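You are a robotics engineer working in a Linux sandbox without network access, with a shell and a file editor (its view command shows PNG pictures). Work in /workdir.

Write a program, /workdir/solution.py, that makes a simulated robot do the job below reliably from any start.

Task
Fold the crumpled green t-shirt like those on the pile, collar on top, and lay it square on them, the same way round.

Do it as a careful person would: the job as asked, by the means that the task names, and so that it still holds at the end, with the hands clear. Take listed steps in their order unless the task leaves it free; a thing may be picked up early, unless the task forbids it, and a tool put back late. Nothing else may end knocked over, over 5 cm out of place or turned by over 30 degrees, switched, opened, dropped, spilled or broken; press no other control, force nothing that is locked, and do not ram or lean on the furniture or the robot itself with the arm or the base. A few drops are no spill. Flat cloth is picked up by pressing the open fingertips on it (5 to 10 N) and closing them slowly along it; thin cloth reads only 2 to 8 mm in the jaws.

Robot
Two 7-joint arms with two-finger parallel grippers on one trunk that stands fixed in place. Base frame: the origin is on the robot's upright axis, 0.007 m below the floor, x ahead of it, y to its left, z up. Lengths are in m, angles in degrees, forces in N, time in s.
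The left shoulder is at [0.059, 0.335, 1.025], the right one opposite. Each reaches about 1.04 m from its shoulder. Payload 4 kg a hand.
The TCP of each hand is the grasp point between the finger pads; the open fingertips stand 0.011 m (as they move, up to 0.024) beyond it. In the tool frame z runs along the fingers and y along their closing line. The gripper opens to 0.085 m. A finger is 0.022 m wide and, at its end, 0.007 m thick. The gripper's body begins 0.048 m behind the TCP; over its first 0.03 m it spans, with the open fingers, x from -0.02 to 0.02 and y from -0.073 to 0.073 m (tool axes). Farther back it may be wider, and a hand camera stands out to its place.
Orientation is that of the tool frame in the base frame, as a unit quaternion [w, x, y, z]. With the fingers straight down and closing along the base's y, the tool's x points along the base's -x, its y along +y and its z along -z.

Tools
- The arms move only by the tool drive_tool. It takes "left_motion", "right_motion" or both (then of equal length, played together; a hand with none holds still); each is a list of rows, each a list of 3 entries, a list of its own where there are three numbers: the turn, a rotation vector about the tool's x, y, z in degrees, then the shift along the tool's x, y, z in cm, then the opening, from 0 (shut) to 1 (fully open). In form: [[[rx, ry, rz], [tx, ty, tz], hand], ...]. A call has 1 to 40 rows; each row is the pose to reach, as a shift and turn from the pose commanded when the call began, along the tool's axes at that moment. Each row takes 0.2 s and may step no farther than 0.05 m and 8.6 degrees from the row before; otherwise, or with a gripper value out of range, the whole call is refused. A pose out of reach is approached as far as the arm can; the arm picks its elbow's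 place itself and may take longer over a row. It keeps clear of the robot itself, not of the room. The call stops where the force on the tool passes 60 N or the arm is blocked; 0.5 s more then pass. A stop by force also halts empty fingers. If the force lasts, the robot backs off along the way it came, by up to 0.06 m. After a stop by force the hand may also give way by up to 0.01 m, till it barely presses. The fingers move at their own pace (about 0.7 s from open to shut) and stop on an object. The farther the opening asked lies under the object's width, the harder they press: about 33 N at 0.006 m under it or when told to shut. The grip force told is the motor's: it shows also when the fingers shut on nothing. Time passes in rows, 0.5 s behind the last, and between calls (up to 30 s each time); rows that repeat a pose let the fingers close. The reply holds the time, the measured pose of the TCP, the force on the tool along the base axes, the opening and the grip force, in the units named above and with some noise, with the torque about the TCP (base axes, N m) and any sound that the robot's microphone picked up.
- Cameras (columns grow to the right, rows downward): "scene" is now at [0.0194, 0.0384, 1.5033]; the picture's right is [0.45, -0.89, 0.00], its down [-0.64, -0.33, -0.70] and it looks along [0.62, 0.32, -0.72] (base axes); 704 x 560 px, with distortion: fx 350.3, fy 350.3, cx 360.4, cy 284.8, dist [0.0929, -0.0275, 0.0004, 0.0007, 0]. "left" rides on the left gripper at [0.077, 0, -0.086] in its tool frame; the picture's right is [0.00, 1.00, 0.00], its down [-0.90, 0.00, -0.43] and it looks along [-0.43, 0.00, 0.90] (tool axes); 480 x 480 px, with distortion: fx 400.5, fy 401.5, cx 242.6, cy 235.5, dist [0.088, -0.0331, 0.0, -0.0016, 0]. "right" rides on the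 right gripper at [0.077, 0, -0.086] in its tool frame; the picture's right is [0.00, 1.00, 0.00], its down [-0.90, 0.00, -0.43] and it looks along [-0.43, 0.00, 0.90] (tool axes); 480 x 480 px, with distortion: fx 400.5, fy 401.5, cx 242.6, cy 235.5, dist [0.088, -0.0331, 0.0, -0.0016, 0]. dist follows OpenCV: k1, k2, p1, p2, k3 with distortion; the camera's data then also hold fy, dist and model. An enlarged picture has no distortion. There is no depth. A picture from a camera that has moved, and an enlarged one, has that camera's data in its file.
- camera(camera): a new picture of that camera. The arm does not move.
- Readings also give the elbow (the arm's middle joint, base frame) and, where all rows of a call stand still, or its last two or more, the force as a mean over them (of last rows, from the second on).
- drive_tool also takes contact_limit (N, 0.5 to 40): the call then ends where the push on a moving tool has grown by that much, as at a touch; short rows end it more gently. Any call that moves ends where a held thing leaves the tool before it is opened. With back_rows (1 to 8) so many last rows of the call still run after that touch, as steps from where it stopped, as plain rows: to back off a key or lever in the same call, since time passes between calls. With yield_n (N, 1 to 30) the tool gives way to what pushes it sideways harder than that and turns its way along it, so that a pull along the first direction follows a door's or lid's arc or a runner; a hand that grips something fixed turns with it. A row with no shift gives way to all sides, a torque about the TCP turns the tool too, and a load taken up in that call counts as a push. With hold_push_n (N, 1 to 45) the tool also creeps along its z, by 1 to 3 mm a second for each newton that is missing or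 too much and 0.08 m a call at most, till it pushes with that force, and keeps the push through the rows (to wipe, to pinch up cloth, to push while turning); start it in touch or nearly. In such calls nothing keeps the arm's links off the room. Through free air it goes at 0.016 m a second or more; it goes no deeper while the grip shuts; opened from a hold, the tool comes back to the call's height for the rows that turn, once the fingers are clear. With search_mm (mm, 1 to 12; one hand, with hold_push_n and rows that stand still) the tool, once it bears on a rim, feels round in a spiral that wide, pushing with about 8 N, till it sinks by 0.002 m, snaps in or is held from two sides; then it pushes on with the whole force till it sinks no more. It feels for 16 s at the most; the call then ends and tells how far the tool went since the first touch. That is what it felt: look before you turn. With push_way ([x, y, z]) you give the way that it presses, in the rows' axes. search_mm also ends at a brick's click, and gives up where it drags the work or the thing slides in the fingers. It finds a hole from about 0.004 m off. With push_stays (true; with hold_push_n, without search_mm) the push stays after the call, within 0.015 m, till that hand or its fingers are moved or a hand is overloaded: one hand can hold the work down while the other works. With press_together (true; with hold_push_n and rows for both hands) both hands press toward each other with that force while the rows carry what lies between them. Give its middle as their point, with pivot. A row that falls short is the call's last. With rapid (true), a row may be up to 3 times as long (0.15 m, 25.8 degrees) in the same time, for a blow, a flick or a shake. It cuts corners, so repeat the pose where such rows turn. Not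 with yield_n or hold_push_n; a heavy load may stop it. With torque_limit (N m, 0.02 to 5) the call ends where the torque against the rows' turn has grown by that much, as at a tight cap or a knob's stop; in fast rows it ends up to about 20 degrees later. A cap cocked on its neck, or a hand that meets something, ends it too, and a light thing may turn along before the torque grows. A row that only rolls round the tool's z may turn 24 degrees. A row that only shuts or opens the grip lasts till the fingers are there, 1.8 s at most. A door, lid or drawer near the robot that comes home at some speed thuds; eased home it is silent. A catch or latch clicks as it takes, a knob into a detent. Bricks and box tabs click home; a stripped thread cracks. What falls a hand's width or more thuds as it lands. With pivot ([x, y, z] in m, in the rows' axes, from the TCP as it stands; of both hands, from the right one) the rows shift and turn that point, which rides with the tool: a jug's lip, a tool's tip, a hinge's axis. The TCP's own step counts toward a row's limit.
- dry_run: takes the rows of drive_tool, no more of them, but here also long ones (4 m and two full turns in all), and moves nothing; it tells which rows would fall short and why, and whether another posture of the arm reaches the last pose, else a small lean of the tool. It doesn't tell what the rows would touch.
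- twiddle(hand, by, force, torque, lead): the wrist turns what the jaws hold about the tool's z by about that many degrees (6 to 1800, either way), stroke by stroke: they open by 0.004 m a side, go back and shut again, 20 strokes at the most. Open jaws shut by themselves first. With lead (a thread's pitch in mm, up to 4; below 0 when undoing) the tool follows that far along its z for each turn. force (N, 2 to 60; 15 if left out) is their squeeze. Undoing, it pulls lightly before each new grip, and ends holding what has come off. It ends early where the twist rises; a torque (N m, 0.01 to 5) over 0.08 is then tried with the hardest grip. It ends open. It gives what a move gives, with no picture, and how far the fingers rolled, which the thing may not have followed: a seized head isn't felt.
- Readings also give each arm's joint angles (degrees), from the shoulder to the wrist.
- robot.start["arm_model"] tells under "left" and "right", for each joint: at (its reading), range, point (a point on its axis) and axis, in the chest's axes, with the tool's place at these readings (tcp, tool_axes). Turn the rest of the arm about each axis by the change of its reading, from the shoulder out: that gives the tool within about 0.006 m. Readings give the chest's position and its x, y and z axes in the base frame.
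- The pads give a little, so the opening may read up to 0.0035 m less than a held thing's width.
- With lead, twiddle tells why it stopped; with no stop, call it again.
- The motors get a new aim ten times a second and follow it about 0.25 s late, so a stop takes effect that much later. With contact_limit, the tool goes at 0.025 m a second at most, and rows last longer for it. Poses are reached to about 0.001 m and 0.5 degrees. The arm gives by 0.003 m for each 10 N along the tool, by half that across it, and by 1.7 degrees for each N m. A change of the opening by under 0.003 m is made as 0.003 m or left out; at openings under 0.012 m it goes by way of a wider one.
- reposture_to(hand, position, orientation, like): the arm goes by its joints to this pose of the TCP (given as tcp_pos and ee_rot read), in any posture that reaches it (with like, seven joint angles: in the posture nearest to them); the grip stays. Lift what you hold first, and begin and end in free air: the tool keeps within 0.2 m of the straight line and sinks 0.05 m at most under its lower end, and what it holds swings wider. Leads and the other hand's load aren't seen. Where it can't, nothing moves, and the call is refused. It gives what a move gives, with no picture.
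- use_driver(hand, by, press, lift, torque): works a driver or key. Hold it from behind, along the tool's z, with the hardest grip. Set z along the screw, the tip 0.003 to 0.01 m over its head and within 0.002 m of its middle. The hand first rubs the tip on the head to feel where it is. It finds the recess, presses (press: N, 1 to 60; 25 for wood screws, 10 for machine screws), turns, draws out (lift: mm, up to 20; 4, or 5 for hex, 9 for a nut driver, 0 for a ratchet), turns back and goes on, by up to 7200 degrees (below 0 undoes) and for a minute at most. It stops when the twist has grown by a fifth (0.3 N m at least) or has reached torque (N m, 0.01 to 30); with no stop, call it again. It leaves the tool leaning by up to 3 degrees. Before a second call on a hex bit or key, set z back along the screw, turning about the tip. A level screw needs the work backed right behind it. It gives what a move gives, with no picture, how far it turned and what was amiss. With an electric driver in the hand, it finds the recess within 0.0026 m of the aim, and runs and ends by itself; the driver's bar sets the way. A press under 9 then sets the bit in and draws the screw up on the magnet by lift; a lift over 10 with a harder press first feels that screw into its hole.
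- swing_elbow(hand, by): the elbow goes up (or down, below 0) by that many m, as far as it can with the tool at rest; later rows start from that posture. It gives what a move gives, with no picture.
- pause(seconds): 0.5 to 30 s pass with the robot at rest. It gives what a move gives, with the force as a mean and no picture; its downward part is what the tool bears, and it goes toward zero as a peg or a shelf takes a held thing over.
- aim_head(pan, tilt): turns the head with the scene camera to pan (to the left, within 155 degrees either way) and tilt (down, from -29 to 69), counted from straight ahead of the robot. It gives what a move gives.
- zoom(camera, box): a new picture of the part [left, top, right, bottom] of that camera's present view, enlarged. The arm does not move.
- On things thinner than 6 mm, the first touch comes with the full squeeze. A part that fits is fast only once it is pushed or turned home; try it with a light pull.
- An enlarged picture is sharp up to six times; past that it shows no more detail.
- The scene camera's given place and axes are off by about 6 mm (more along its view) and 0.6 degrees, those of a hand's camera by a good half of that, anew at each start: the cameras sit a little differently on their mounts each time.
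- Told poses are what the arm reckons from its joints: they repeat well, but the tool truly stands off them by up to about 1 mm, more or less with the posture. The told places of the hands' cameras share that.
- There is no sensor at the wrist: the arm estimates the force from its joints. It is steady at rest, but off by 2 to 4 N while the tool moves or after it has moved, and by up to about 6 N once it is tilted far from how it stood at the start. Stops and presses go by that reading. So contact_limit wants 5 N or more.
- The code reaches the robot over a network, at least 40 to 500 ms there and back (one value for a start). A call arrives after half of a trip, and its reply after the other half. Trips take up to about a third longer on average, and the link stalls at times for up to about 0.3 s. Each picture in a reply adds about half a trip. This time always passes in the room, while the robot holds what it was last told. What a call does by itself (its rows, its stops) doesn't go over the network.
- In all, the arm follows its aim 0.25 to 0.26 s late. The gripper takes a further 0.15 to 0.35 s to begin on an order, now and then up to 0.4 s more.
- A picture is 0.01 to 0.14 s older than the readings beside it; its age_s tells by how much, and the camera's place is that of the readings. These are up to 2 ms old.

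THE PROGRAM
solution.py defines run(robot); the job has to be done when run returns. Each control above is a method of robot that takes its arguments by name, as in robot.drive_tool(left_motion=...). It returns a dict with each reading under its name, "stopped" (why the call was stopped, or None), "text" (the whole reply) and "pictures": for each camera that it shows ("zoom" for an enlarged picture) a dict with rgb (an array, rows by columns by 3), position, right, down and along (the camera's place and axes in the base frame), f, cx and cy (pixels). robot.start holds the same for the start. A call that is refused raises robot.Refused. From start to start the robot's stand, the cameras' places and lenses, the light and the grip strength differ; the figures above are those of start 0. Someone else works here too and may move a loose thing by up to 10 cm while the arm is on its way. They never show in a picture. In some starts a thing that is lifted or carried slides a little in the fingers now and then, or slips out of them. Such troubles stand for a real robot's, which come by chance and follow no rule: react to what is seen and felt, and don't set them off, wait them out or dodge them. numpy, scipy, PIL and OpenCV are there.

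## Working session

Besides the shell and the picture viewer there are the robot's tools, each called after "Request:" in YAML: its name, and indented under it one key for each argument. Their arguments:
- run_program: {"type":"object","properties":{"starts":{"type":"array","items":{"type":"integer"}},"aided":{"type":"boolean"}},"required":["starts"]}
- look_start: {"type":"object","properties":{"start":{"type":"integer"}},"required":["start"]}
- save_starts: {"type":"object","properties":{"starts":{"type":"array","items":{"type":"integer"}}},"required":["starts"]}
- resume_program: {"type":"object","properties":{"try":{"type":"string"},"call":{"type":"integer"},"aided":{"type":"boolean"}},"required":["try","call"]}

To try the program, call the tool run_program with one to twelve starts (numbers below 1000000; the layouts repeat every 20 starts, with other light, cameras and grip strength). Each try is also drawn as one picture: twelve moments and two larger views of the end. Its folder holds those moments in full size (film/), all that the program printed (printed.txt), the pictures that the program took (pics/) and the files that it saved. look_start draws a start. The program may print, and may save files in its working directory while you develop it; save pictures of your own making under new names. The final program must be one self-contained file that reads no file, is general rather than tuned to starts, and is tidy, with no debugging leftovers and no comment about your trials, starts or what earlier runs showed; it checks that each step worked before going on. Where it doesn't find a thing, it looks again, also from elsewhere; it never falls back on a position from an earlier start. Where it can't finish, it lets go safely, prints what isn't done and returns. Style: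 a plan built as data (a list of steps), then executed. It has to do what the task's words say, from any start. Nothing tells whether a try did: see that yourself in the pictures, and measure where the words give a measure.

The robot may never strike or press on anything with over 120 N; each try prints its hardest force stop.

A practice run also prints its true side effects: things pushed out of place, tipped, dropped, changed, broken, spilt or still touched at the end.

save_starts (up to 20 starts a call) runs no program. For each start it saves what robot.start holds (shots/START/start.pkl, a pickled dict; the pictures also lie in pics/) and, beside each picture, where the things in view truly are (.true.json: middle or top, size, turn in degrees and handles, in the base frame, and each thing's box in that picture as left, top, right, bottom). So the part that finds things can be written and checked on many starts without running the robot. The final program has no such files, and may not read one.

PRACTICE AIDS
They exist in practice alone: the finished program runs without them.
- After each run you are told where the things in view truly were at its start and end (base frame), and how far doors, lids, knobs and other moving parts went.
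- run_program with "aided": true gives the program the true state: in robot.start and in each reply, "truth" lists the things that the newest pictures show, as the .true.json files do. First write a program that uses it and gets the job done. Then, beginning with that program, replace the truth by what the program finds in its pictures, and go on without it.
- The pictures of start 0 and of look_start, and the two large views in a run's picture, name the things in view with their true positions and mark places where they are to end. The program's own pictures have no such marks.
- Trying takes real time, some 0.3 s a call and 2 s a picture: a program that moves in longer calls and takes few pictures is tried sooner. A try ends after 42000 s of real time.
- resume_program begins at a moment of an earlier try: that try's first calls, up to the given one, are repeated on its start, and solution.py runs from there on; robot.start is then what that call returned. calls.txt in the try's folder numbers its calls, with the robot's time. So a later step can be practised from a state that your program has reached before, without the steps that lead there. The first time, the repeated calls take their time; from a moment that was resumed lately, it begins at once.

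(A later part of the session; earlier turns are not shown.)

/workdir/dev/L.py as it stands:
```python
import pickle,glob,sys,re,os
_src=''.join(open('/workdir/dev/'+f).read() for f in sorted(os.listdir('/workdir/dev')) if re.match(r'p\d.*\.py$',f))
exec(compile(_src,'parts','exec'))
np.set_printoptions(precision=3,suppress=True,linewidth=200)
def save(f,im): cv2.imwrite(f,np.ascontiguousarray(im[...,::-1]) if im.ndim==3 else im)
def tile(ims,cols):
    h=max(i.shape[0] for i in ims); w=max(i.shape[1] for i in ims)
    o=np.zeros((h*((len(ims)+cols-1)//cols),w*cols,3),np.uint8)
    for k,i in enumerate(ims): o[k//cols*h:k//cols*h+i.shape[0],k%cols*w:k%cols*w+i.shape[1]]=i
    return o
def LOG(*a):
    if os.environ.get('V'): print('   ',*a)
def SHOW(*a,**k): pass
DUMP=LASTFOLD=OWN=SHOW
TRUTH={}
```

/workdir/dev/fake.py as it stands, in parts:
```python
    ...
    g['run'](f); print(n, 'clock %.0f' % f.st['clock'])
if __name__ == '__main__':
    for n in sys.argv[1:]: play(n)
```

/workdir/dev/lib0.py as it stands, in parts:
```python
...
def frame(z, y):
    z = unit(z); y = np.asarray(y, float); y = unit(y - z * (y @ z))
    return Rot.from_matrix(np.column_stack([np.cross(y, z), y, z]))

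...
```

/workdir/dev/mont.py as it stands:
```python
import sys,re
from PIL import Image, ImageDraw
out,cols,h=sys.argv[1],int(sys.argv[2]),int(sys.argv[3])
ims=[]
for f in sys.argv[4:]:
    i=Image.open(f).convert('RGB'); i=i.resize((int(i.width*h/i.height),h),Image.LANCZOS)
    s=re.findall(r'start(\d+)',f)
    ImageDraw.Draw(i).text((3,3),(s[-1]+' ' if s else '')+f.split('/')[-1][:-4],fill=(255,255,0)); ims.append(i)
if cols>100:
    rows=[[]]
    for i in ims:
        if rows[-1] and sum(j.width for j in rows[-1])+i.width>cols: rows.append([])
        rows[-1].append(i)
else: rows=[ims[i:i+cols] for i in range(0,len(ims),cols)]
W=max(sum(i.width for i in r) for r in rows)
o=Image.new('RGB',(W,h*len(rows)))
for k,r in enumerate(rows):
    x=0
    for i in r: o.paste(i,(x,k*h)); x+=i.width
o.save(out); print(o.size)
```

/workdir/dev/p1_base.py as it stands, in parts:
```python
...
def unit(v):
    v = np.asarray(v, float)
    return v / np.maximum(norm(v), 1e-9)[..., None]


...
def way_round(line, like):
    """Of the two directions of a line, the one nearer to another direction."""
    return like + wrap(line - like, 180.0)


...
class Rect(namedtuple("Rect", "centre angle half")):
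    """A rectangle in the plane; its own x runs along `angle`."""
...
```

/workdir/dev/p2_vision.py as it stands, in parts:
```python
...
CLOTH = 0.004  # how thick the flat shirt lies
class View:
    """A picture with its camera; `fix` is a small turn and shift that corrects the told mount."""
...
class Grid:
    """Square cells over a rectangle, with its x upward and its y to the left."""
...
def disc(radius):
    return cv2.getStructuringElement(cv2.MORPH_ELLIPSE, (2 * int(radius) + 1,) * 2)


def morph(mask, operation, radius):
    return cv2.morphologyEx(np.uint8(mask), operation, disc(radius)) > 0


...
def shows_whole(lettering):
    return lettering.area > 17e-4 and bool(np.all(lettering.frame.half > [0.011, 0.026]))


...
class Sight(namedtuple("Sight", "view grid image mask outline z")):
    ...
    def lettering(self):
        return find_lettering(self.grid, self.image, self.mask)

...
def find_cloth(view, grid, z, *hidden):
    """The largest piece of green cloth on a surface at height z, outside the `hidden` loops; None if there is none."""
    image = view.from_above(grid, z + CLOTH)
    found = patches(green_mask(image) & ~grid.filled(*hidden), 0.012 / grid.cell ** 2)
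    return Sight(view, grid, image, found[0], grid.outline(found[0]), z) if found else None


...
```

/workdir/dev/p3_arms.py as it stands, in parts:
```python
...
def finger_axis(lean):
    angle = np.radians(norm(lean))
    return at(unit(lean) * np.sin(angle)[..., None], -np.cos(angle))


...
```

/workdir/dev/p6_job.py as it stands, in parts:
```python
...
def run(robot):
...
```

View /tmp/b.png

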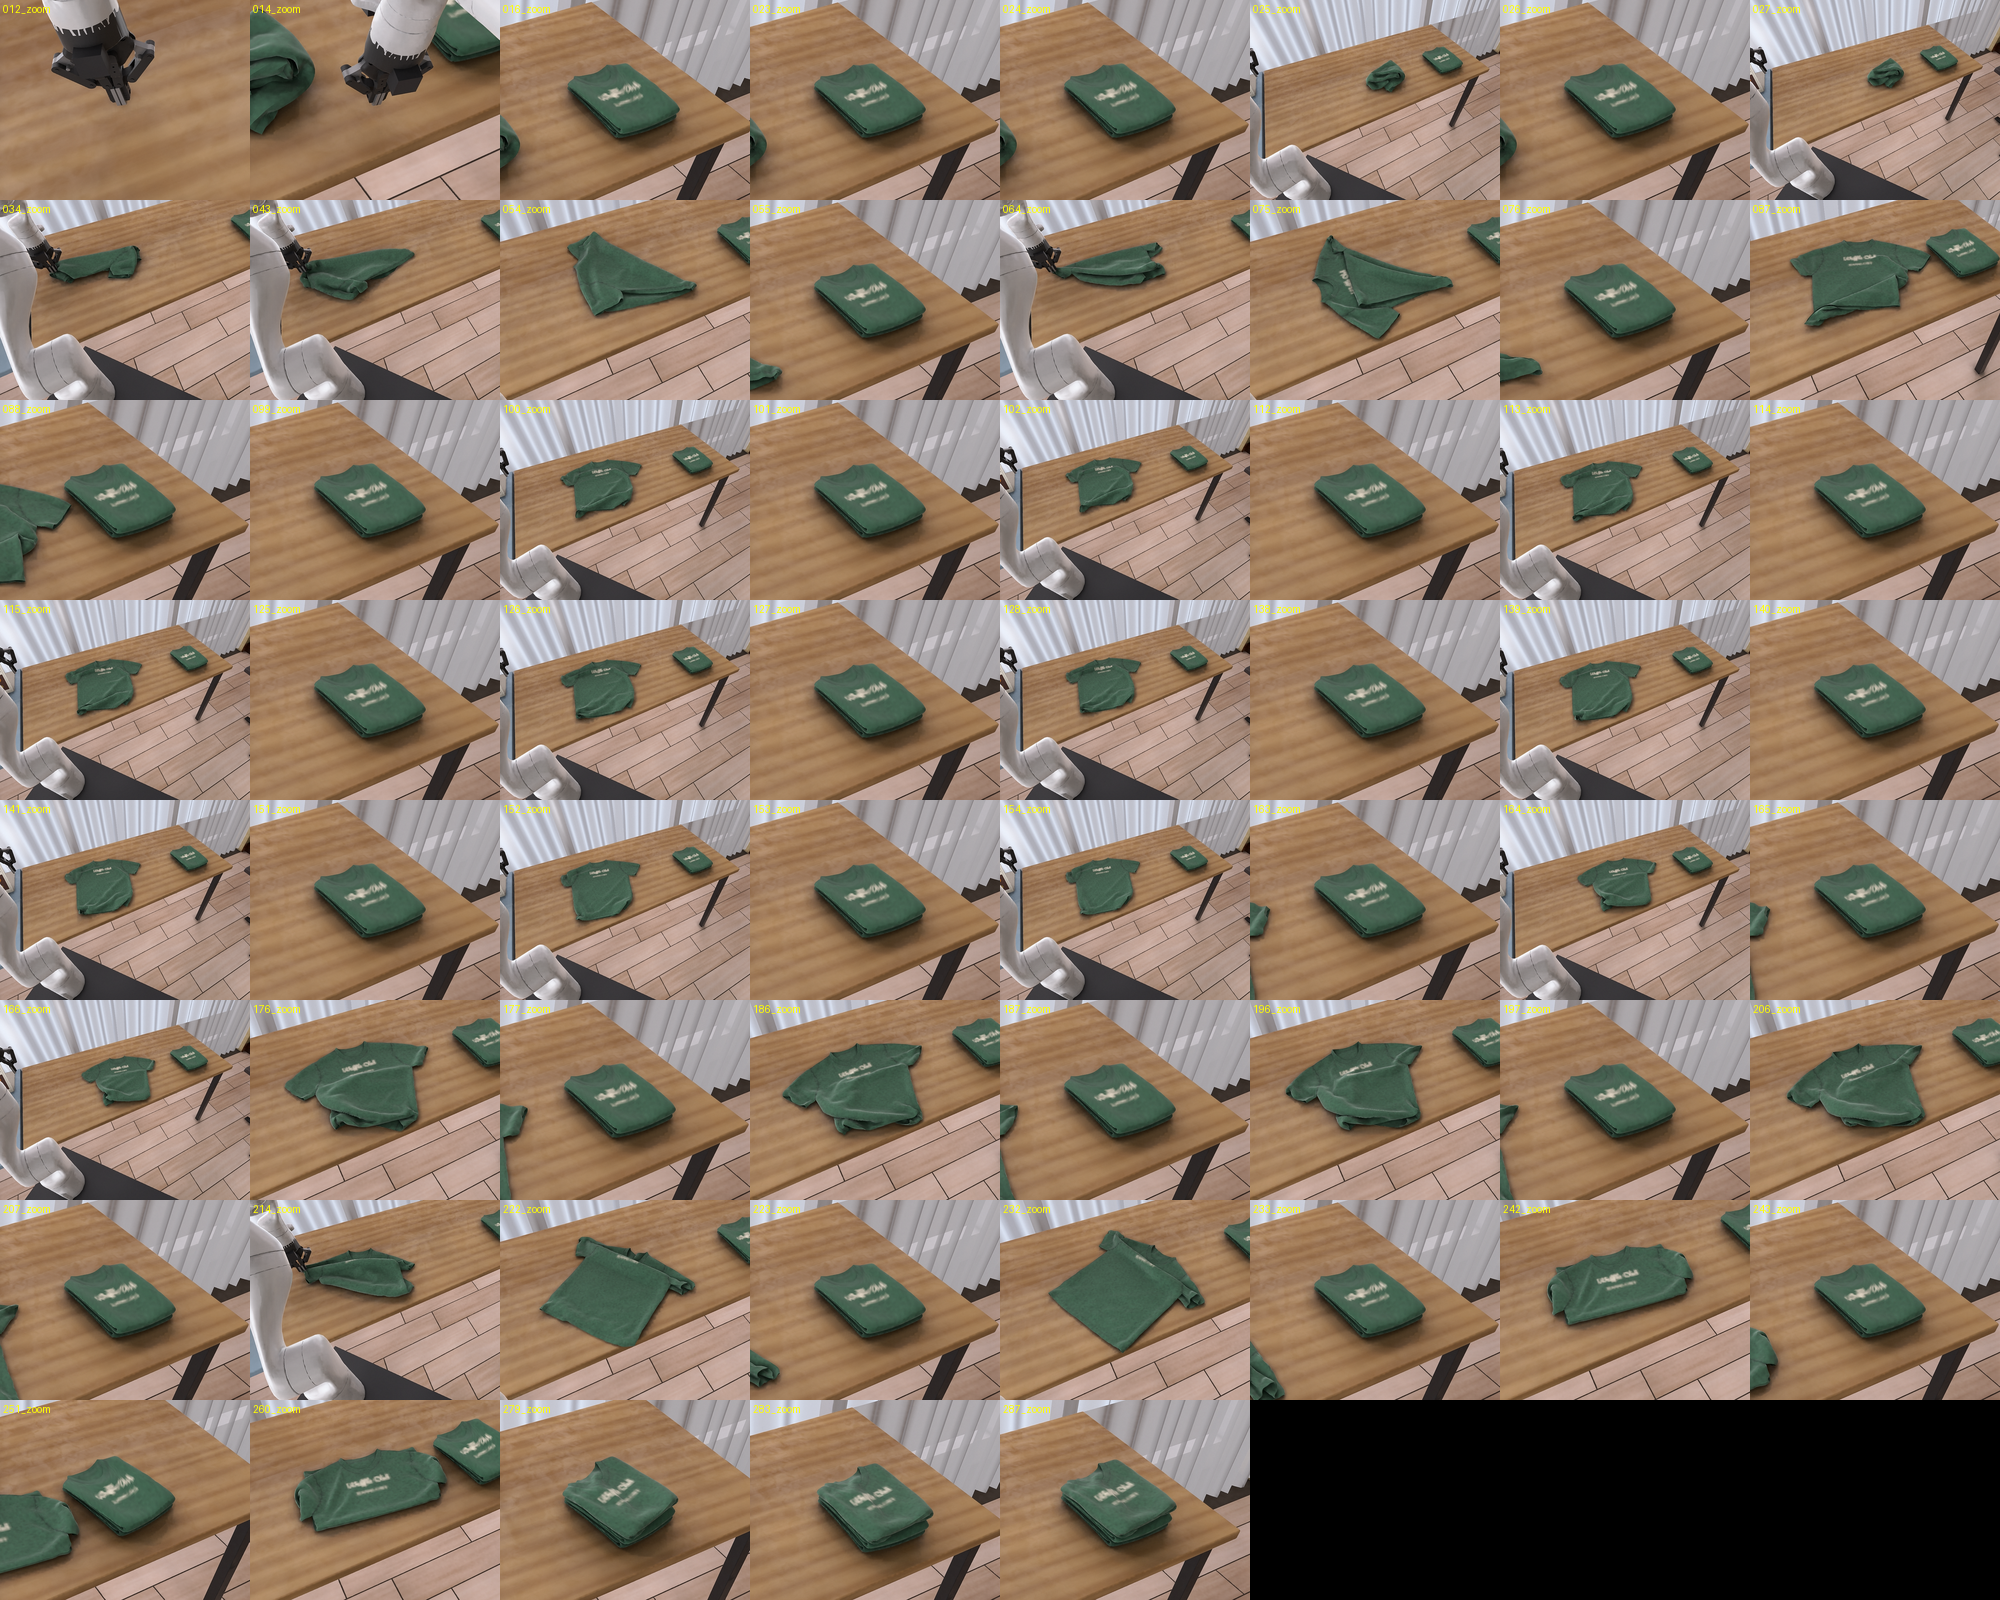

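```bash
cd /workdir/dev; for f in t39.py t40.py t41.py t42.py t43.py; do echo "## $f"; head -30 $f | cut -c1-200; done; echo; cat dbg.py | cut -c1-200; cat v1.py | cut -c1-200
```

```text
## t39.py
from t38 import *
import L, time
ims = []; E = []
for name, b, f, c in finals(sys.argv[1:]):
    try:
        g0, I0 = top(b, -.008); l0 = find_lettering(g0, I0[1], patches(green_mask(I0[1]), 1000)[0])
    except Exception: continue
    g, I = top(f, .016); im = I[1].copy(); m = patches(green_mask(im), 1000)[0]; le = find_lettering(g, im, m); t = time.time()
    p = find_collar(g, im, m, le.frame.centre); P = g.rect._replace(centre=l0.frame.centre); q = 1000 * P.local(p); E.append(q - c[4])
    print(name, c[4], np.int32(q), '%.2f' % L.CF[0], np.int32(1000 * L.CF[3]), '%.3f %.1f' % L.CF[4:], end=' | ')
    for s in L.CF[2][::2]: cv2.circle(im, tuple(int(v) for v in g.pixels(s)), 0, (255, 0, 0))
    im = im[:140].copy(); cv2.putText(im, name + ' %d %d' % (c[4][1], q[1]), (2, 14), 0, .45, (255, 255, 0)); ims.append(im)
print('\n', np.mean(E, 0), np.std(E, 0), np.abs(E).max(0), time.time() - t); save('/tmp/m.jpg', tile(ims, 8))
## t40.py
from t38 import *
import L
R = []
for name, b, f, c in finals(sys.argv[1:]):
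    g0, I0 = top(b, -.008); m0 = patches(green_mask(I0[1]), 1000)[0]; l0 = find_lettering(g0, I0[1], m0)
    p0 = find_collar(g0, I0[1], m0, l0.frame.centre); s0 = L.CF[0]
    g, I = top(f, .016); im = I[1].copy(); m = patches(green_mask(im), 1000)[0]; le = find_lettering(g, im, m)
    p = find_collar(g, im, m, le.frame.centre); P = g.rect._replace(centre=l0.frame.centre); q = 1000 * P.local(p); s = L.CF[0]
    find_collar(g, im, m, le.frame.centre - .15 * toward(g.rect.angle))
    R.append([int(name[4:]), c[4][1], q[1], 1000 * P.local(p0)[1], 100 * s, 100 * s0, 100 * L.CF[0]])
R = np.array(R); print(np.int32(R.T)); print(np.std(R[:, 1] - R[:, 2]), np.mean(R[:, 1] - R[:, 2]))
## t41.py
from L import *
import ast
rows = []
A = lambda s: [np.array(x.split(), float) for x in re.findall(r'\[([-\d. e]+)\]', s)]
for f in sorted(sum((glob.glob(f'/workdir/runs/{r}_start*/log.txt') for r in sys.argv[1:]), [])):
    for l in open(f):
        if l[0] == '#': n = int(l.split()[0][1:])
        if l.startswith('STEP fold the'):
            _, st, z, tr = pickle.load(open(f[:-7] + 'k%03d_scan.pkl' % n, 'rb')); t = sorted(tr['pile'], key=lambda x: -x[0][2]); T = Rect(np.array(t[0][0][:2]), t[0][1], None)
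            e = [*1000 * T.local(st[0]), wrap(st[1] - T.angle), *1000 * T.local(t[-1][0])]
        if l.startswith('last fold'): side = int(l.split()[11])
        if l.startswith('final nearC'): c = np.array(A(l))
        if l.startswith('inspect'):
            i = A(l); rows.append([side, *e, c[:2, 1].max(), c[2:4, 1].min(), c[4, 1], *1000 * i[0], 1000 * i[2][1], float(l.split(']')[-1].split()[0])])
R = np.array(rows); np.set_printoptions(precision=1)
print('side ex ey ea lowx lowy +y -y necky  reach4  astrayY askew')
for s in (1, -1): k = R[:, 0] == s; print(k.sum(), R[k].mean(0)); print('  ', R[k].std(0))
## t42.py
from t38 import *
import L
L.relief = lambda *a: None
R = []
for name, b, f, c in finals(sys.argv[1:]):
    pics, st, z, tr = pickle.load(open(f, 'rb')); st = Rect(*st); S = Scan([View(p) for p in pics], st, z); row = [int(name[4:])]
    for k in range(4):
        way = toward(st.angle + 90 * k); view = max(S.views, key=lambda view: view.eye[:2] @ way); o = S.cloth(view, .012).outline
        ahead, aside = turned(o - st.centre, -bearing(way)).T
        row.append(1000 * (ahead.max() - np.median(ahead[(ahead > 0) & (np.abs(aside) < 0.075)])))
    R.append(row)
np.set_printoptions(linewidth=250); print(np.int32(np.array(R).T))
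## t43.py
from t38 import *
import L
L.FINAL = lambda *a: None
for name, b, f, c in finals(sys.argv[1:]):
    J = Job.__new__(Job); J.bench = Bench.__new__(Bench); J.inspections = 0
    for k, a in ((b, 'bare'), (f, 'loaded')):
        pics, st, z, tr = pickle.load(open(k, 'rb')); J.bench.top_shirt = Rect(*st); setattr(J, a, Scan([View(p) for p in pics], Rect(*st), z))
    L.LOG = lambda *a: print(name, a[-1], end=' ')
    try: J.inspect(); print()
    except Setback as e: print(e)


# ---- development logging
import time as _time, json as _json, pickle as _pickle, traceback as _tb
np.set_printoptions(precision=3, suppress=True, linewidth=220, **({'legacy': '1.25'} if np.__version__ >= '2' else {}))
_logf = open("log.txt", "w")
def LOG(*a):
    print(*a, file=_logf, flush=True)
_call = Arms.call
_N = [0]; TRUTH = {}
def _logged(self, control, **k):
    t = _time.time(); c = self.state["clock"]
    r = _call(self, control, **k); _N[0] += 1
    hs = [h for h in HANDS if h + "_motion" in k or k.get("hand") == h]
    n = len(k[hs[0] + "_motion"]) if control == "drive_tool" else 0
    opt = {a: b for a, b in k.items() if not a.endswith("_motion")} if control == "drive_tool" else ""
    LOG("#%d t=%.0f %s rows %d real %.0f sim %.1f %s %s" % (_N[0], self.state["clock"], control, n, _time.time() - t, self.state["clock"] - c, opt or "", (r.get("stopped") or "")[:70]))
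    for h in hs:
        m = self.measured(h, 0)
        LOG("     ", h[0], m.tip, "hd %.0f ln %.0f" % (m.heading, norm(m.lean)), "w %.4f" % r[h + "_width"], "F", r[h + "_wrist_force"], "g", r[h + "_gripper_force"], "j", [round(j) for j in r[h + "_j
    for line in r.get("text", "").split("\n"):
        if line and not line.startswith(("clock", "left", "right", "chest", "head", "stopped", "pictures", "taken")) and "of its own" not in line: LOG("      >", line[:200])
    piles = [(x["centre"], x["yaw"] + 90) for x in r.get("truth") or [] if x["name"].startswith("folded")]
    if piles: TRUTH["pile"] = piles
    for x in r.get("truth") or []:
        if x["name"] == "green t-shirt" and control in ("zoom", "camera"):
            TRUTH["shirt"] = x; LOG("      truth", x["own_corners"], x["neck"], x["lies_open"], x["top_z"], {a: b for a, b in x.items() if a not in ("own_corners", "neck", "lies_open", "top_z", "name"
    return r
Arms.call = _logged
def SAVE(name, im):
    cv2.imwrite("d%03d_%s.jpg" % (_N[0], name), np.ascontiguousarray(im[..., ::-1]), [cv2.IMWRITE_JPEG_QUALITY, 92])
def DUMP(name, obj):
    _pickle.dump(obj, open("k%03d_%s.pkl" % (_N[0], name), "wb"))

_move = Arms.move
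def _moved(self, *legs, **k):
    r = _move(self, *legs, **k)
    e = {h[0]: np.round(1000 * (self.measured(h, 0).tip - self.pose[h].tip)) for h in HANDS}
    if max(norm(v) for v in e.values()) > 3: LOG("      err mm", e)
    return r
Arms.move = _moved
import os as _os, re as _re
START = int((_re.findall(r"start(\d+)", _os.getcwd()) or [0])[-1])


def SHOW(name, s, frame=None, spots=(), text=""):
    g = Grid(Rect((s.outline.min(0) + s.outline.max(0)) / 2, s.grid.rect.angle, np.array([.28, .3])), 0.001); im = s.view.from_above(g, s.z + 0.004)
    if frame is not None:
        for p in resample(frame.world(PATTERN), 0.012): cv2.circle(im, tuple(int(v) for v in g.pixels(p)), 1, (255, 255, 255), -1)
    for p in spots: cv2.circle(im, tuple(int(v) for v in g.pixels(p)), 4, (255, 0, 0), -1)
    cv2.putText(im, text, (5, im.shape[0] - 10), 0, 1, (255, 255, 0), 2)
    SAVE(name, im)
def AIR(b):
    SAVE("air", View(b.zoom(np.array([b.arms.pose[h].tip + d * UP for h in HANDS for d in (0.06, b.z - 0.03 - b.arms.pose[h].tip[2])]), 40)).rgb)
def OWN(frame):
    return "own " + str(frame.local(np.array(TRUTH["shirt"]["own_corners"] + [TRUTH["shirt"]["neck"]])).round(3).tolist()) if "shirt" in TRUTH else ""
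def TOP():
    t = sorted(TRUTH["pile"], key=lambda x: -x[0][2])[0]; return Rect(np.array(t[0][:2]), t[1], np.array([.1145, .0945]))
def CORNERS(side=1):
    if "shirt" not in TRUTH or "pile" not in TRUTH: return ""
    T = TOP(); c = T.local(np.array(TRUTH["shirt"]["corners"])) * [1, side]
    c = [c[np.argmax(c @ d)] for d in ([1, 1], [-1, 1], [1, -1], [-1, -1])]
    return "nearC %s nearW %s farC %s farW %s neck %s h %d" % (*[np.int32(1000 * p) for p in c], np.int32(1000 * T.local(np.array(TRUTH["shirt"]["neck"])) * [1, side]), 1000 * (TRUTH["shirt"]["top_z"]
def FINAL(job, name):
    b = job.bench; im = job.loaded.views[1].from_above(job.loaded.outer, b.pile_top + 0.015)
    SAVE(name, im)
    SAVE("side", View(b.zoom(at(b.pile._replace(half=b.pile.half + .04).corners(), b.pile_top))).rgb)
    LOG(name, CORNERS(getattr(b, "side", 1)), "seen %.3f" % job.thickness().max())
def LASTFOLD(c, cost):
    grip, legs, pile, lay = c; sw = swing_to(grip, pile.world(lay.way[0, :, :2]))
    LOG("last fold cost %.0f grip %.0f swing %.0f tilt %d side %d" % (cost, grip.cost, sw, lay.tilt, np.sign(lay.way[-1, 0, 1])), grip.order, "askew", [round(wrap(legs[-1][h].heading - pile.angle)) fo
def CAP(job):
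    if job.bench.arms.state["clock"] > LAST_RESTART + 40: raise GiveUp("dev time cap")
_run = run
def run(robot):
    try:
        _run(robot)
    except Exception as e:
        LOG(_tb.format_exc()); print("CRASH", repr(e)[:100])
LAST_RESTART = 1000.0
```

```bash
cd /workdir/dev; cat > t44.py <<'E'
from L import *
import json
def load(f):
    d = json.load(open(f[:-4] + '.json')); d['rgb'] = cv2.imread(f)[..., ::-1].copy(); return d
def tops(runs):
    for r in runs:
        for d in sorted(glob.glob(f'/workdir/runs/{r}_start*')):
            fs = sorted(glob.glob(d + '/pics/*_left.png') + glob.glob(d + '/pics/*_right.png'), key=lambda f: int(os.path.basename(f).split('_')[0]))
            ns = [int(os.path.basename(f).split('_')[0]) for f in fs]; k = 0
            while k + 2 < len(fs):
                if ns[k] and ns[k + 2] - ns[k] == 4:
                    views = [View(load(f)) for f in fs[k:k + 3]]; v = views[1]
                    out = -unit(v.axes[1][:2]); lean = np.degrees(np.arctan2(v.axes[2][:2] @ out, -v.axes[2][2])) + 25.5
                    t = v.eye + .42 * finger_axis((lean - 15) * out); z = t[2] - .014
                    g = Grid(Rect(t[:2], 0., np.array([.2, .2])), .001); s = find_cloth(v, g, z - CLOTH)
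                    le = s and s.lettering()
                    if le and shows_whole(le):
                        g = Grid(Rect(le.frame.centre, way_round(le.frame.angle, -15.), np.array([.135, .12])), .001)
                        yield d.split('/')[-1].replace('start', '') + ':%d' % ns[k + 1], find_cloth(v, g, z - CLOTH)
                    k += 3
                else: k += 1
if __name__ == '__main__':
    T = [(n, s.image, s.mask, tuple(s.grid.rect)) for n, s in tops(sys.argv[1:])]
    pickle.dump(T, open('/tmp/tops.pkl', 'wb')); print(len(T))
E
ls ../runs | cut -c1-3 | uniq -c | tr '\n' ' '; cat ../runs/023_start6102/pics/282_right.json; python t44.py 014 015 016 017 018 019 020 021 022 023
```

```text
      1 002       1 003       4 005      12 006      12 007      12 008       7 009       1 010       1 011      12 012      12 013      10 014      12 015      12 017      12 018      12 019      12 022      12 023 {"position": [0.6328, -0.2476, 1.2232], "right": [0.1469, -0.9892, -0.0032], "down": [-0.9723, -0.145, 0.1835], "along": [-0.182, -0.0238, -0.983], "f": 400.5, "cx": 242.6, "cy": 235.5, "fy": 401.5, "dist": [0.088, -0.0331, 0.0, -0.0016, 0], "model": "radial", "age_s": 0.035}106
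```

```bash
cd /workdir/dev; cat > t45.py <<'E'
from L import *
T = pickle.load(open('/tmp/tops.pkl', 'rb'))
def shade(image, mask):
    cloth = ndimage.binary_fill_holes(morph(mask, cv2.MORPH_CLOSE, 10))
    light = cv2.GaussianBlur(np.log(np.float32(image[..., 1]) + 4), (0, 0), 1.2)
    light = np.minimum(light - np.median(light[mask]), 0)
    dark = cv2.morphologyEx(light, cv2.MORPH_BLACKHAT, disc(9))
    return dark * morph(cloth, cv2.MORPH_ERODE, 6)
R = []
for n, im, m, r in T:
    d = shade(im, m); d[:135 - 80] = 0
    R.append(((d > .25).sum(), n, im, d))
R.sort(key=lambda r: -r[0]); print([(int(r[0]), round(float(r[3].max()), 2)) for r in R])
ims = []
for a, n, im, d in R[:32]:
    im = im.copy(); im[d > .25] = (255, 0, 0); cv2.putText(im, '%s %d %.2f' % (n, a, d.max()), (2, 264), 0, .45, (255, 255, 0)); ims.append(im)
save('/tmp/m.png', tile(ims, 8))
E
python t45.py
```

```text
[(1028, 0.77), (905, 0.71), (749, 0.53), (578, 0.95), (498, 0.53), (494, 0.56), (488, 0.72), (484, 0.47), (473, 0.73), (439, 0.48), (425, 0.37), (413, 0.93), (337, 0.46), (276, 0.57), (211, 0.37), (148, 0.35), (111, 0.33), (105, 0.49), (104, 0.29), (67, 0.38), (65, 0.32), (64, 0.48), (52, 0.52), (36, 0.35), (24, 0.27), (17, 0.26), (16, 0.27), (13, 0.38), (7, 0.26), (6, 0.26), (5, 0.3), (3, 0.28), (1, 0.25), (0, 0.24), (0, 0.17), (0, 0.18), (0, 0.13), (0, 0.15), (0, 0.17), (0, 0.23), (0, 0.22), (0, 0.17), (0, 0.14), (0, 0.22), (0, 0.22), (0, 0.14), (0, 0.17), (0, 0.15), (0, 0.19), (0, 0.14), (0, 0.19), (0, 0.18), (0, 0.15), (0, 0.25), (0, 0.17), (0, 0.16), (0, 0.14), (0, 0.16), (0, 0.15), (0, 0.15), (0, 0.13), (0, 0.15), (0, 0.16), (0, 0.13), (0, 0.14), (0, 0.2), (0, 0.15), (0, 0.15), (0, 0.15), (0, 0.24), (0, 0.24), (0, 0.16), (0, 0.15), (0, 0.15), (0, 0.12), (0, 0.23), (0, 0.13), (0, 0.14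), (0, 0.16), (0, 0.15), (0, 0.15), (0, 0.13), (0, 0.17), (0, 0.14), (0, 0.15), (0, 0.13), (0, 0.19), (0, 0.19), (0, 0.18), (0, 0.15), (0, 0.14), (0, 0.15), (0, 0.23), (0, 0.17), (0, 0.12), (0, 0.2), (0, 0.15), (0, 0.23), (0, 0.14), (0, 0.19), (0, 0.14), (0, 0.18), (0, 0.18), (0, 0.15), (0, 0.15), (0, 0.17)]
```

View /tmp/m.png

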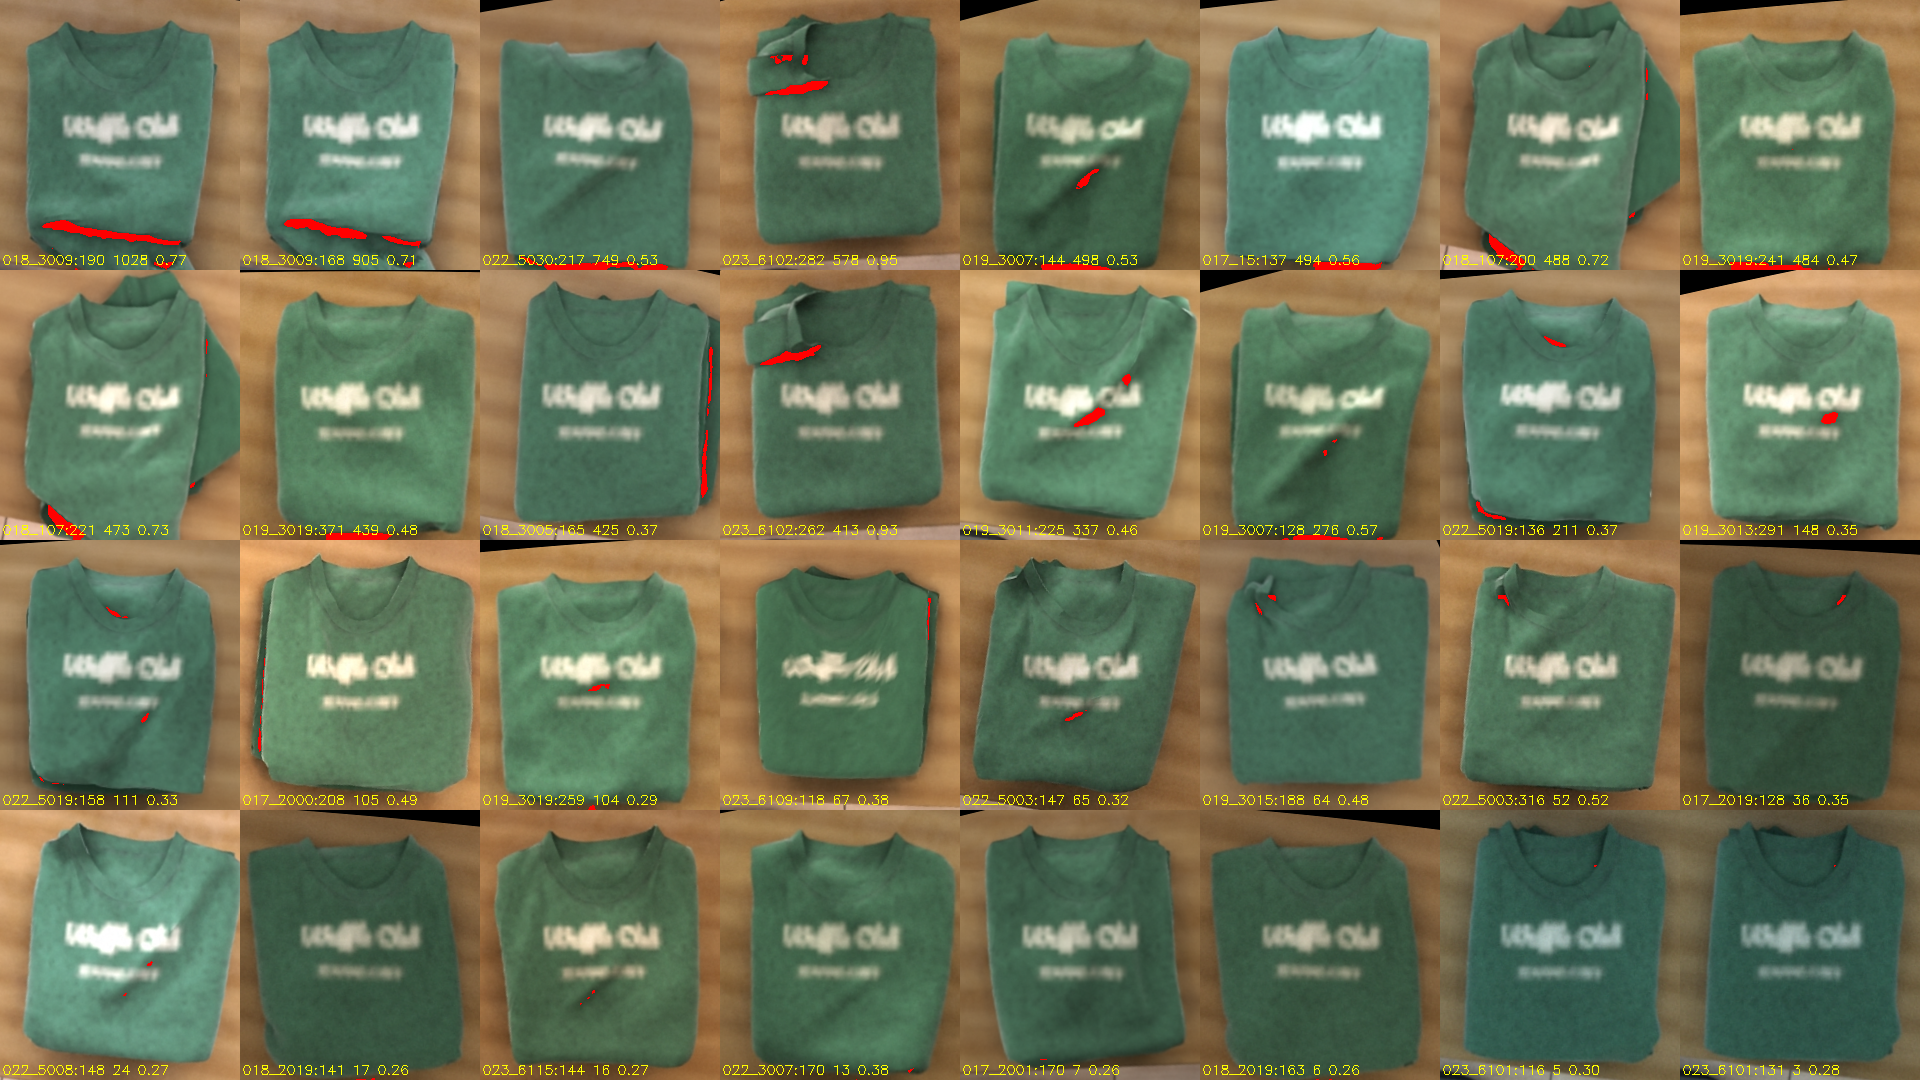

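```bash
cd /workdir/dev; cat fake.py | cut -c1-240; sed -n 60,100p ../runs/023_start6106/calls.txt | tr '\n' ';'; ls ../shots | tr '\n' ' '
```

```text
"""A kinematic stand-in for catching plain code errors offline: the cloth is painted where it was meant to go."""
import numpy as np, pickle, glob, cv2, json, os, sys, time
from scipy.spatial.transform import Rotation as R
class Fake:
    class Refused(Exception): pass
    def __init__(s, n):
        s.start = pickle.load(open(f'/workdir/shots/{n}/start.pkl', 'rb')); s.st = {k: v for k, v in s.start.items() if k != 'pictures'}; s.st['text'] = ''
        s.truth = json.load(open(f'/workdir/shots/{n}/pics/000_scene.true.json'))['things']; s.z = s.truth[0]['neck'][2] - .003
        s.paint = None
    def rep(s, **k): return {**s.st, **k}
    def reposture_to(s, hand, position, orientation, like=None):
        s.st[hand + '_tcp_pos'] = position; s.st[hand + '_ee_rot'] = orientation; return s.rep()
    def camera(s, camera): return s.rep(pictures=s.start['pictures'])
    def pause(s, seconds): return s.rep()
    def zoom(s, camera, box): return s.rep(pictures={'zoom': s.paint or s.start['pictures']['scene']})
    def drive_tool(s, rapid=False, contact_limit=None, hold_push_n=None, push_way=None, **k):
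        json.dumps(k); stop = None
        for h in ('left', 'right'):
            if h + '_motion' not in k: continue
            w, x, y, z = s.st[h + '_ee_rot']; R0 = R.from_quat([x, y, z, w]); p0 = np.array(s.st[h + '_tcp_pos']); pr, Rr = p0, R0
            assert 1 <= len(k[h + '_motion']) <= 40
            for r, t, g in k[h + '_motion']:
                p = p0 + R0.apply(t) / 100; Q = R0 * R.from_rotvec(r, degrees=True); f = 3 if rapid else 1
                if np.linalg.norm(p - pr) > .05 * f or np.degrees((Rr.inv() * Q).magnitude()) > 8.6 * f or not 0 <= g <= 1: raise s.Refused('row')
                pr, Rr = p, Q
                if contact_limit and p[2] < s.z + .08: stop = 'touch'; break
            x, y, z, w = Q.as_quat(); s.st[h + '_ee_rot'] = [w, x, y, z]; s.st[h + '_tcp_pos'] = p.tolist(); s.st[h + '_width'] = max(g * .085, .008); n = len(k[h + '_motion'])
        s.st['clock'] += .2 * n + .7
        return s.rep(stopped=stop)
def play(n):
    F = int(os.environ.get("FLIP", 0))
    os.makedirs(f'/tmp/fake{F}_start{n}', exist_ok=True); os.chdir(f'/tmp/fake{F}_start{n}'); os.system('rm -f *')
    g = {}; exec(compile(open('/workdir/solution.py').read(), '/workdir/solution.py', 'exec'), g)
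    f = Fake(int(n)); B = g['Bench']; g['DUMP'] = lambda *a: None; g['MOST_SETBACKS'] = 0
    if 'TUNE' in g: g['TUNE']['way'] = 0
    def survey(b):
        for h in g['HANDS']: b.arms.straighten(h)
        b.z = f.z; b.pile_top = f.z + .041
        b.wide = f.start['pictures']['scene']; f.b = b
        heap = np.array(f.truth[0]['centre'][:2]); k = np.array(f.truth[0]['corners']); a = float(g['bearing'](k[0] - k[2])) - 65.8
        T = f.T = g['Rect'](heap, a, None); pc = T.world([-.018, -.373])
        b.table = g['Rect'](T.world([0.0975, 0.024]), a, np.array([.3125, .631])); b.pile = b.top_shirt = g['Rect'](pc, a + 1.5, np.array([.111, .092]))
        paint(heap + .1 * g['toward'](np.arange(0., 360, 72)))
    def paint(poly, frame=None):
        pic = dict(f.start['pictures']['scene']); k = 3
        pic.update(f=pic['f'] * k, fy=pic['fy'] * k, cx=pic['cx'] * k, cy=pic['cy'] * k); im = np.zeros((560 * k, 704 * k, 3), np.uint8) + np.uint8([180, 130, 80]); v = g['View'](pic)
        fill = lambda p, c, z: cv2.fillPoly(im, [np.int32(8 * v.pixels(g['at'](p, z)))], c, cv2.LINE_AA, shift=3)
        fill(poly, (50, 100, 70), f.z + .004)
        if frame is not None: fill(frame.world(g['Rect'](g['CHEST'], 0., np.array([.022, .052])).corners()), (200, 200, 200), f.z + .01)
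        pic['rgb'] = im; f.paint = pic
    trail, carry, plan = B.trail, B.carry, g['Planner'].carry
    def trail2(b, h, **k):
        start, end = trail(b, h, **k); paint(end + g['turned'](np.array([[0, 0], [.36, -.07], [.47, 0], [.36, .07]]), g['bearing'](start - end))); return start, end
    def plan2(*a):
        t = time.time(); r = plan(*a); g['LOG']('plan time %.2f' % (time.time() - t)); return r
    def carry2(b, s, p, *a):
        carry(b, s, p, *a); fr = p.frame; L = p.legs
        g['LOG']('   at %.0f' % g['wrap'](fr.angle - f.T.angle), 'L', *[f.T.local(L[i]['left'].tip) for i in (0, 7, -1)], 'R', *[f.T.local(L[i]['right'].tip) for i in (0, 7, -1)])
        if p.lay.cover is None: return
        if len(p.lay.cover) == 4 and p.lay.cover[0, 1] == .25:
            ends = [L[-1][h].tip[:2] for h in g['HANDS']][::1 if F % 2 else -1]; tr = g['unit'](L[-3]['left'].tip[:2] - L[-1]['left'].tip[:2])
            for flip in (1, g['MIRROR']):
                P = np.vstack([g['PATTERN'][-5:], g['PATTERN'][:8]]) * flip
                Q = g['turned'](P - (P[0] + P[-1]) / 2, g['bearing'](ends[0] - ends[1]) - g['bearing'](P[0] - P[-1]))
                if Q.mean(0) @ tr > 0:
                    f.n = getattr(f, 'n', 0) + 1; right_way = F < 2 or f.n > 1
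                    o = np.mean(ends, 0) - .02 * tr; an = g['bearing'](ends[0] - ends[1]) - g['bearing'](P[0] - P[-1])
                    away = tr @ g['turned'](L[-1]['left'].tip[:2] - L[-1]['right'].tip[:2], -90.) > 0
                    paint(Q + o, g['Rect'](o - g['turned']((P[0] + P[-1]) / 2, an), an, None) if away == right_way else None)
        elif p.lay.speed == .12:
            H = np.array([[-.02, .01], [0, .054], [-.02, .086], [-.02, .157], [-.066, .157], [-.123, .248], [-.204, .189], [-.197, .153], [-.222, .153]])
            paint(fr.world(np.vstack([H, H[::-1] * [1, -1]])), fr)
        else: paint(fr.world(g['PATTERN']), fr)
    def find_pile(b, near, load=0): b.pile = b.top_shirt = b.pile._replace(centre=near); g['LOG']('pile at', f.T.local(near))
    B.survey, B.trail, B.carry, B.find_pile, g['Planner'].carry = survey, trail2, carry2, find_pile, plan2
    class Scan:
        def __init__(s, views, stack, z):
            s.views, s.stack = views, stack; s.inner, s.outer = (g['Grid'](stack._replace(half=stack.half + m), .001) for m in (-.02, .07))
            f.scans = getattr(f, 'scans', 0) + 1
            s.heights = z + (f.scans > 1) * (.03 + .02 * np.exp(-g['norm'](stack.local(s.inner.points()) - [-.08, -.06]) / .08))
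        def chest(s, h): return s.stack
        def collar(s, h): return s.stack.centre
        def extent(s, f): return np.full((2, 4), .09)
    g['Scan'] = Scan
    g['run'](f); print(n, 'clock %.0f' % f.st['clock'])
if __name__ == '__main__':
    for n in sys.argv[1:]: play(n)
60 157.2 s drive_tool;61 165.6 s drive_tool;62 171.8 s drive_tool;63 175.2 s drive_tool;64 179.9 s drive_tool;65 180.0 s zoom;66 180.1 s zoom;67 185.4 s drive_tool;68 186.6 s drive_tool;69 192.6 s drive_tool;70 197.7 s drive_tool;71 203.5 s drive_tool;72 206.1 s drive_tool;73 211.2 s drive_tool;74 211.2 s zoom;75 211.5 s zoom;76 211.6 s zoom;77 211.9 s zoom;78 217.0 s drive_tool;79 218.2 s drive_tool;80 224.1 s drive_tool;81 230.3 s drive_tool;82 235.7 s drive_tool;83 238.2 s drive_tool;84 243.4 s drive_tool;85 243.5 s zoom;86 243.9 s zoom;87 244.0 s zoom;88 244.3 s zoom;89 249.8 s drive_tool;90 250.9 s drive_tool;91 256.9 s drive_tool;92 263.1 s drive_tool;93 269.4 s drive_tool;94 272.7 s drive_tool;95 277.9 s drive_tool;96 277.9 s zoom;97 278.2 s zoom;98 278.4 s zoom;99 278.7 s zoom;100 283.9 s drive_tool;0 1 10 1009 101 1010 1011 1012 102 103 104 105 106 107 108 11 12 13 14 15 16 17 18 19 2 20 2000 2001 2002 2003 2004 2005 2006 2007 2008 2009 2010 2011 2012 2013 2014 2015 2016 2017 2018 2019 21 22 23 27 3 34 36 4 47 5 5000 5001 5002 5003 5004 5005 5006 5007 5008 5009 5010 5011 5012 5013 5014 5015 5016 5017 5018 5019 5020 5021 5022 5023 5024 5025 5026 5027 5028 5029 5030 5031 5032 5033 5034 5035 5036 5037 5038 5039 6 7 8 9 
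```

```bash
cd /workdir/runs/023_start6119; python - <<'E'
import glob,os,subprocess
fs=sorted(glob.glob('pics/*_zoom.png'),key=lambda f:int(os.path.basename(f).split('_')[0]))
ns=[int(os.path.basename(f).split('_')[0]) for f in fs]
keep=[f for k,f in enumerate(fs) if ns[k]>26 and ns[k]-ns[k-1]>1]
subprocess.run(['python','../../dev/mont.py','/tmp/b.png','2000','228']+keep)
E
```

```text
(1995, 1140)
```

View /tmp/b.png

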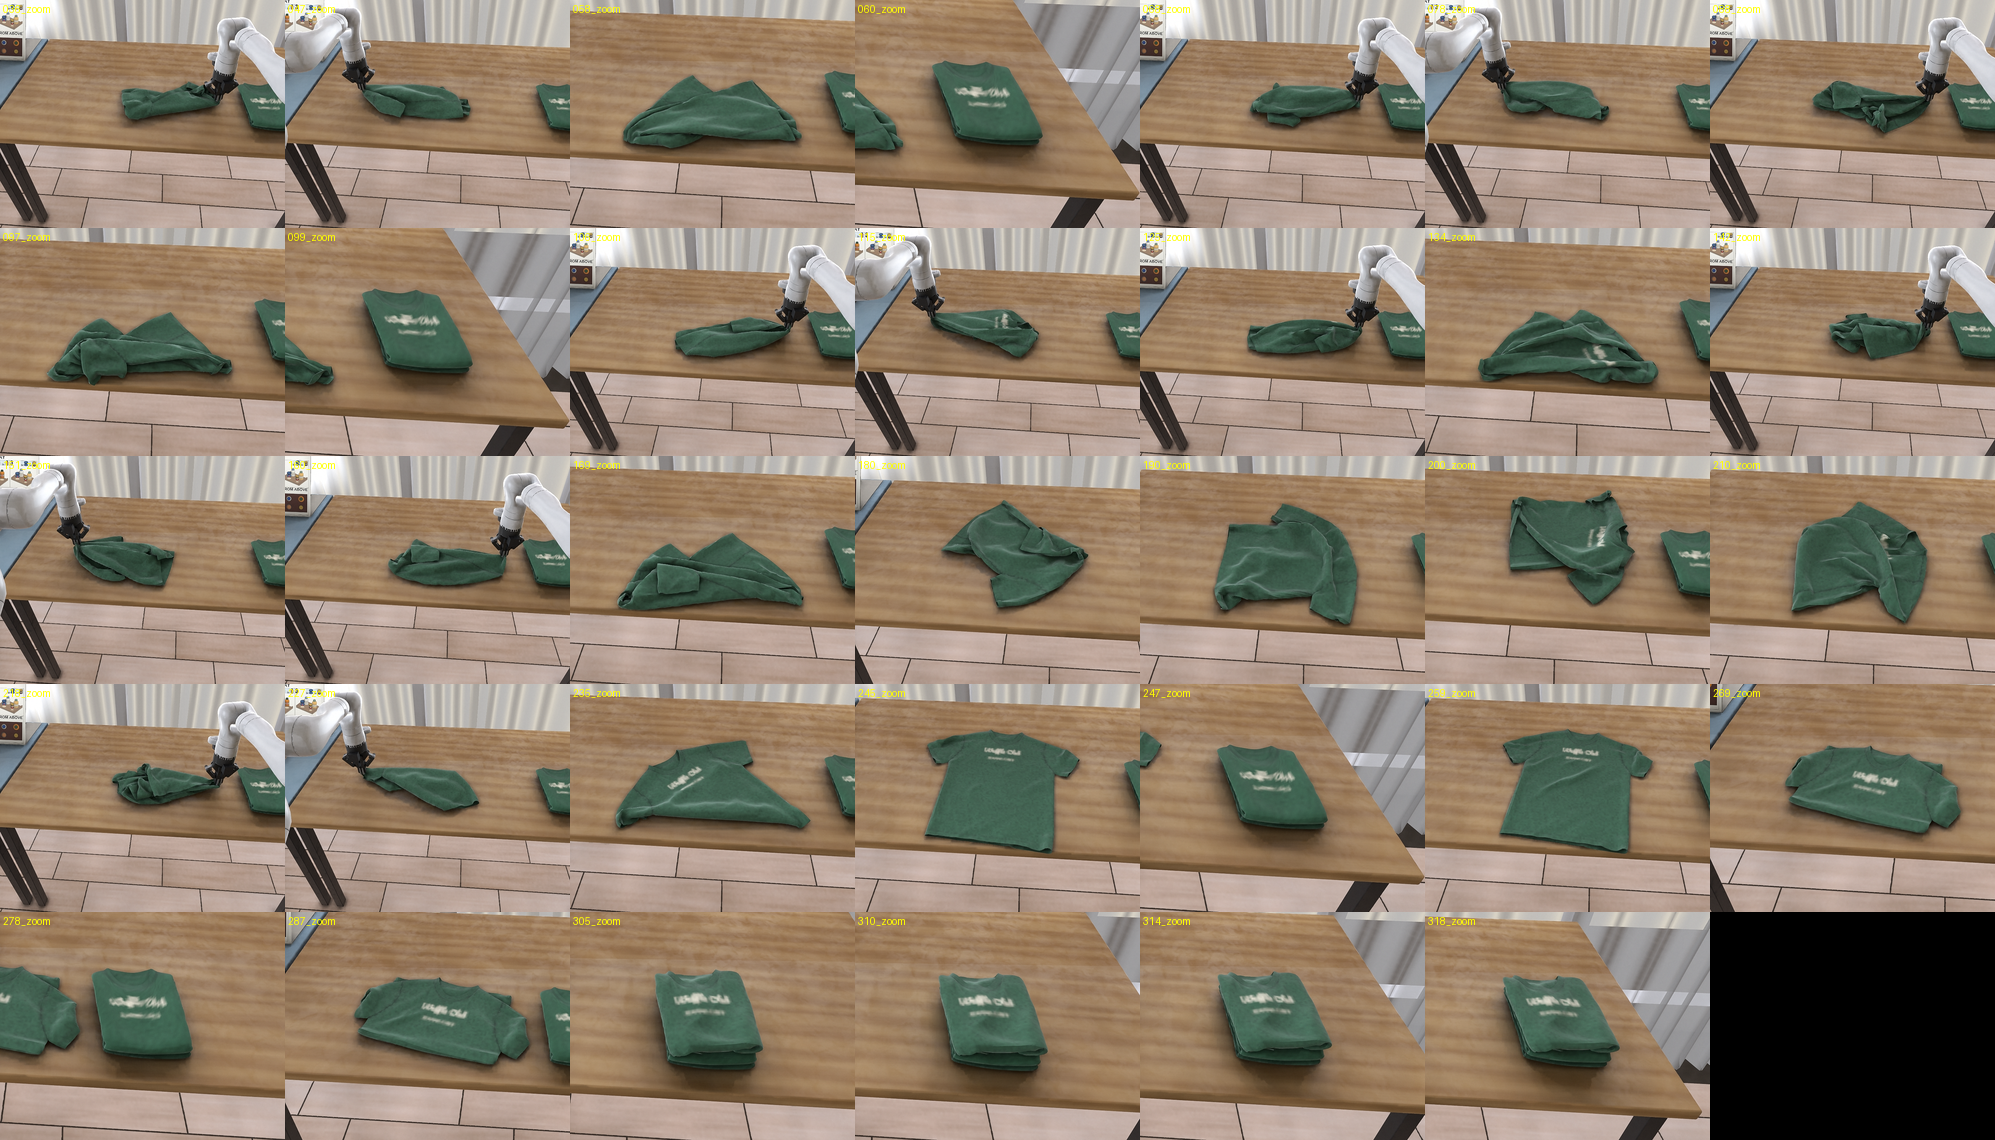

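Request:
save_starts:
  starts: [6106,6119,6102]

```text
shots/6106: start.pkl, pics/000_scene.true.json, pics/000_right.true.json, pics/000_left.true.json
shots/6119: start.pkl, pics/000_scene.true.json, pics/000_right.true.json, pics/000_left.true.json
shots/6102: start.pkl, pics/000_scene.true.json, pics/000_right.true.json, pics/000_left.true.json
```

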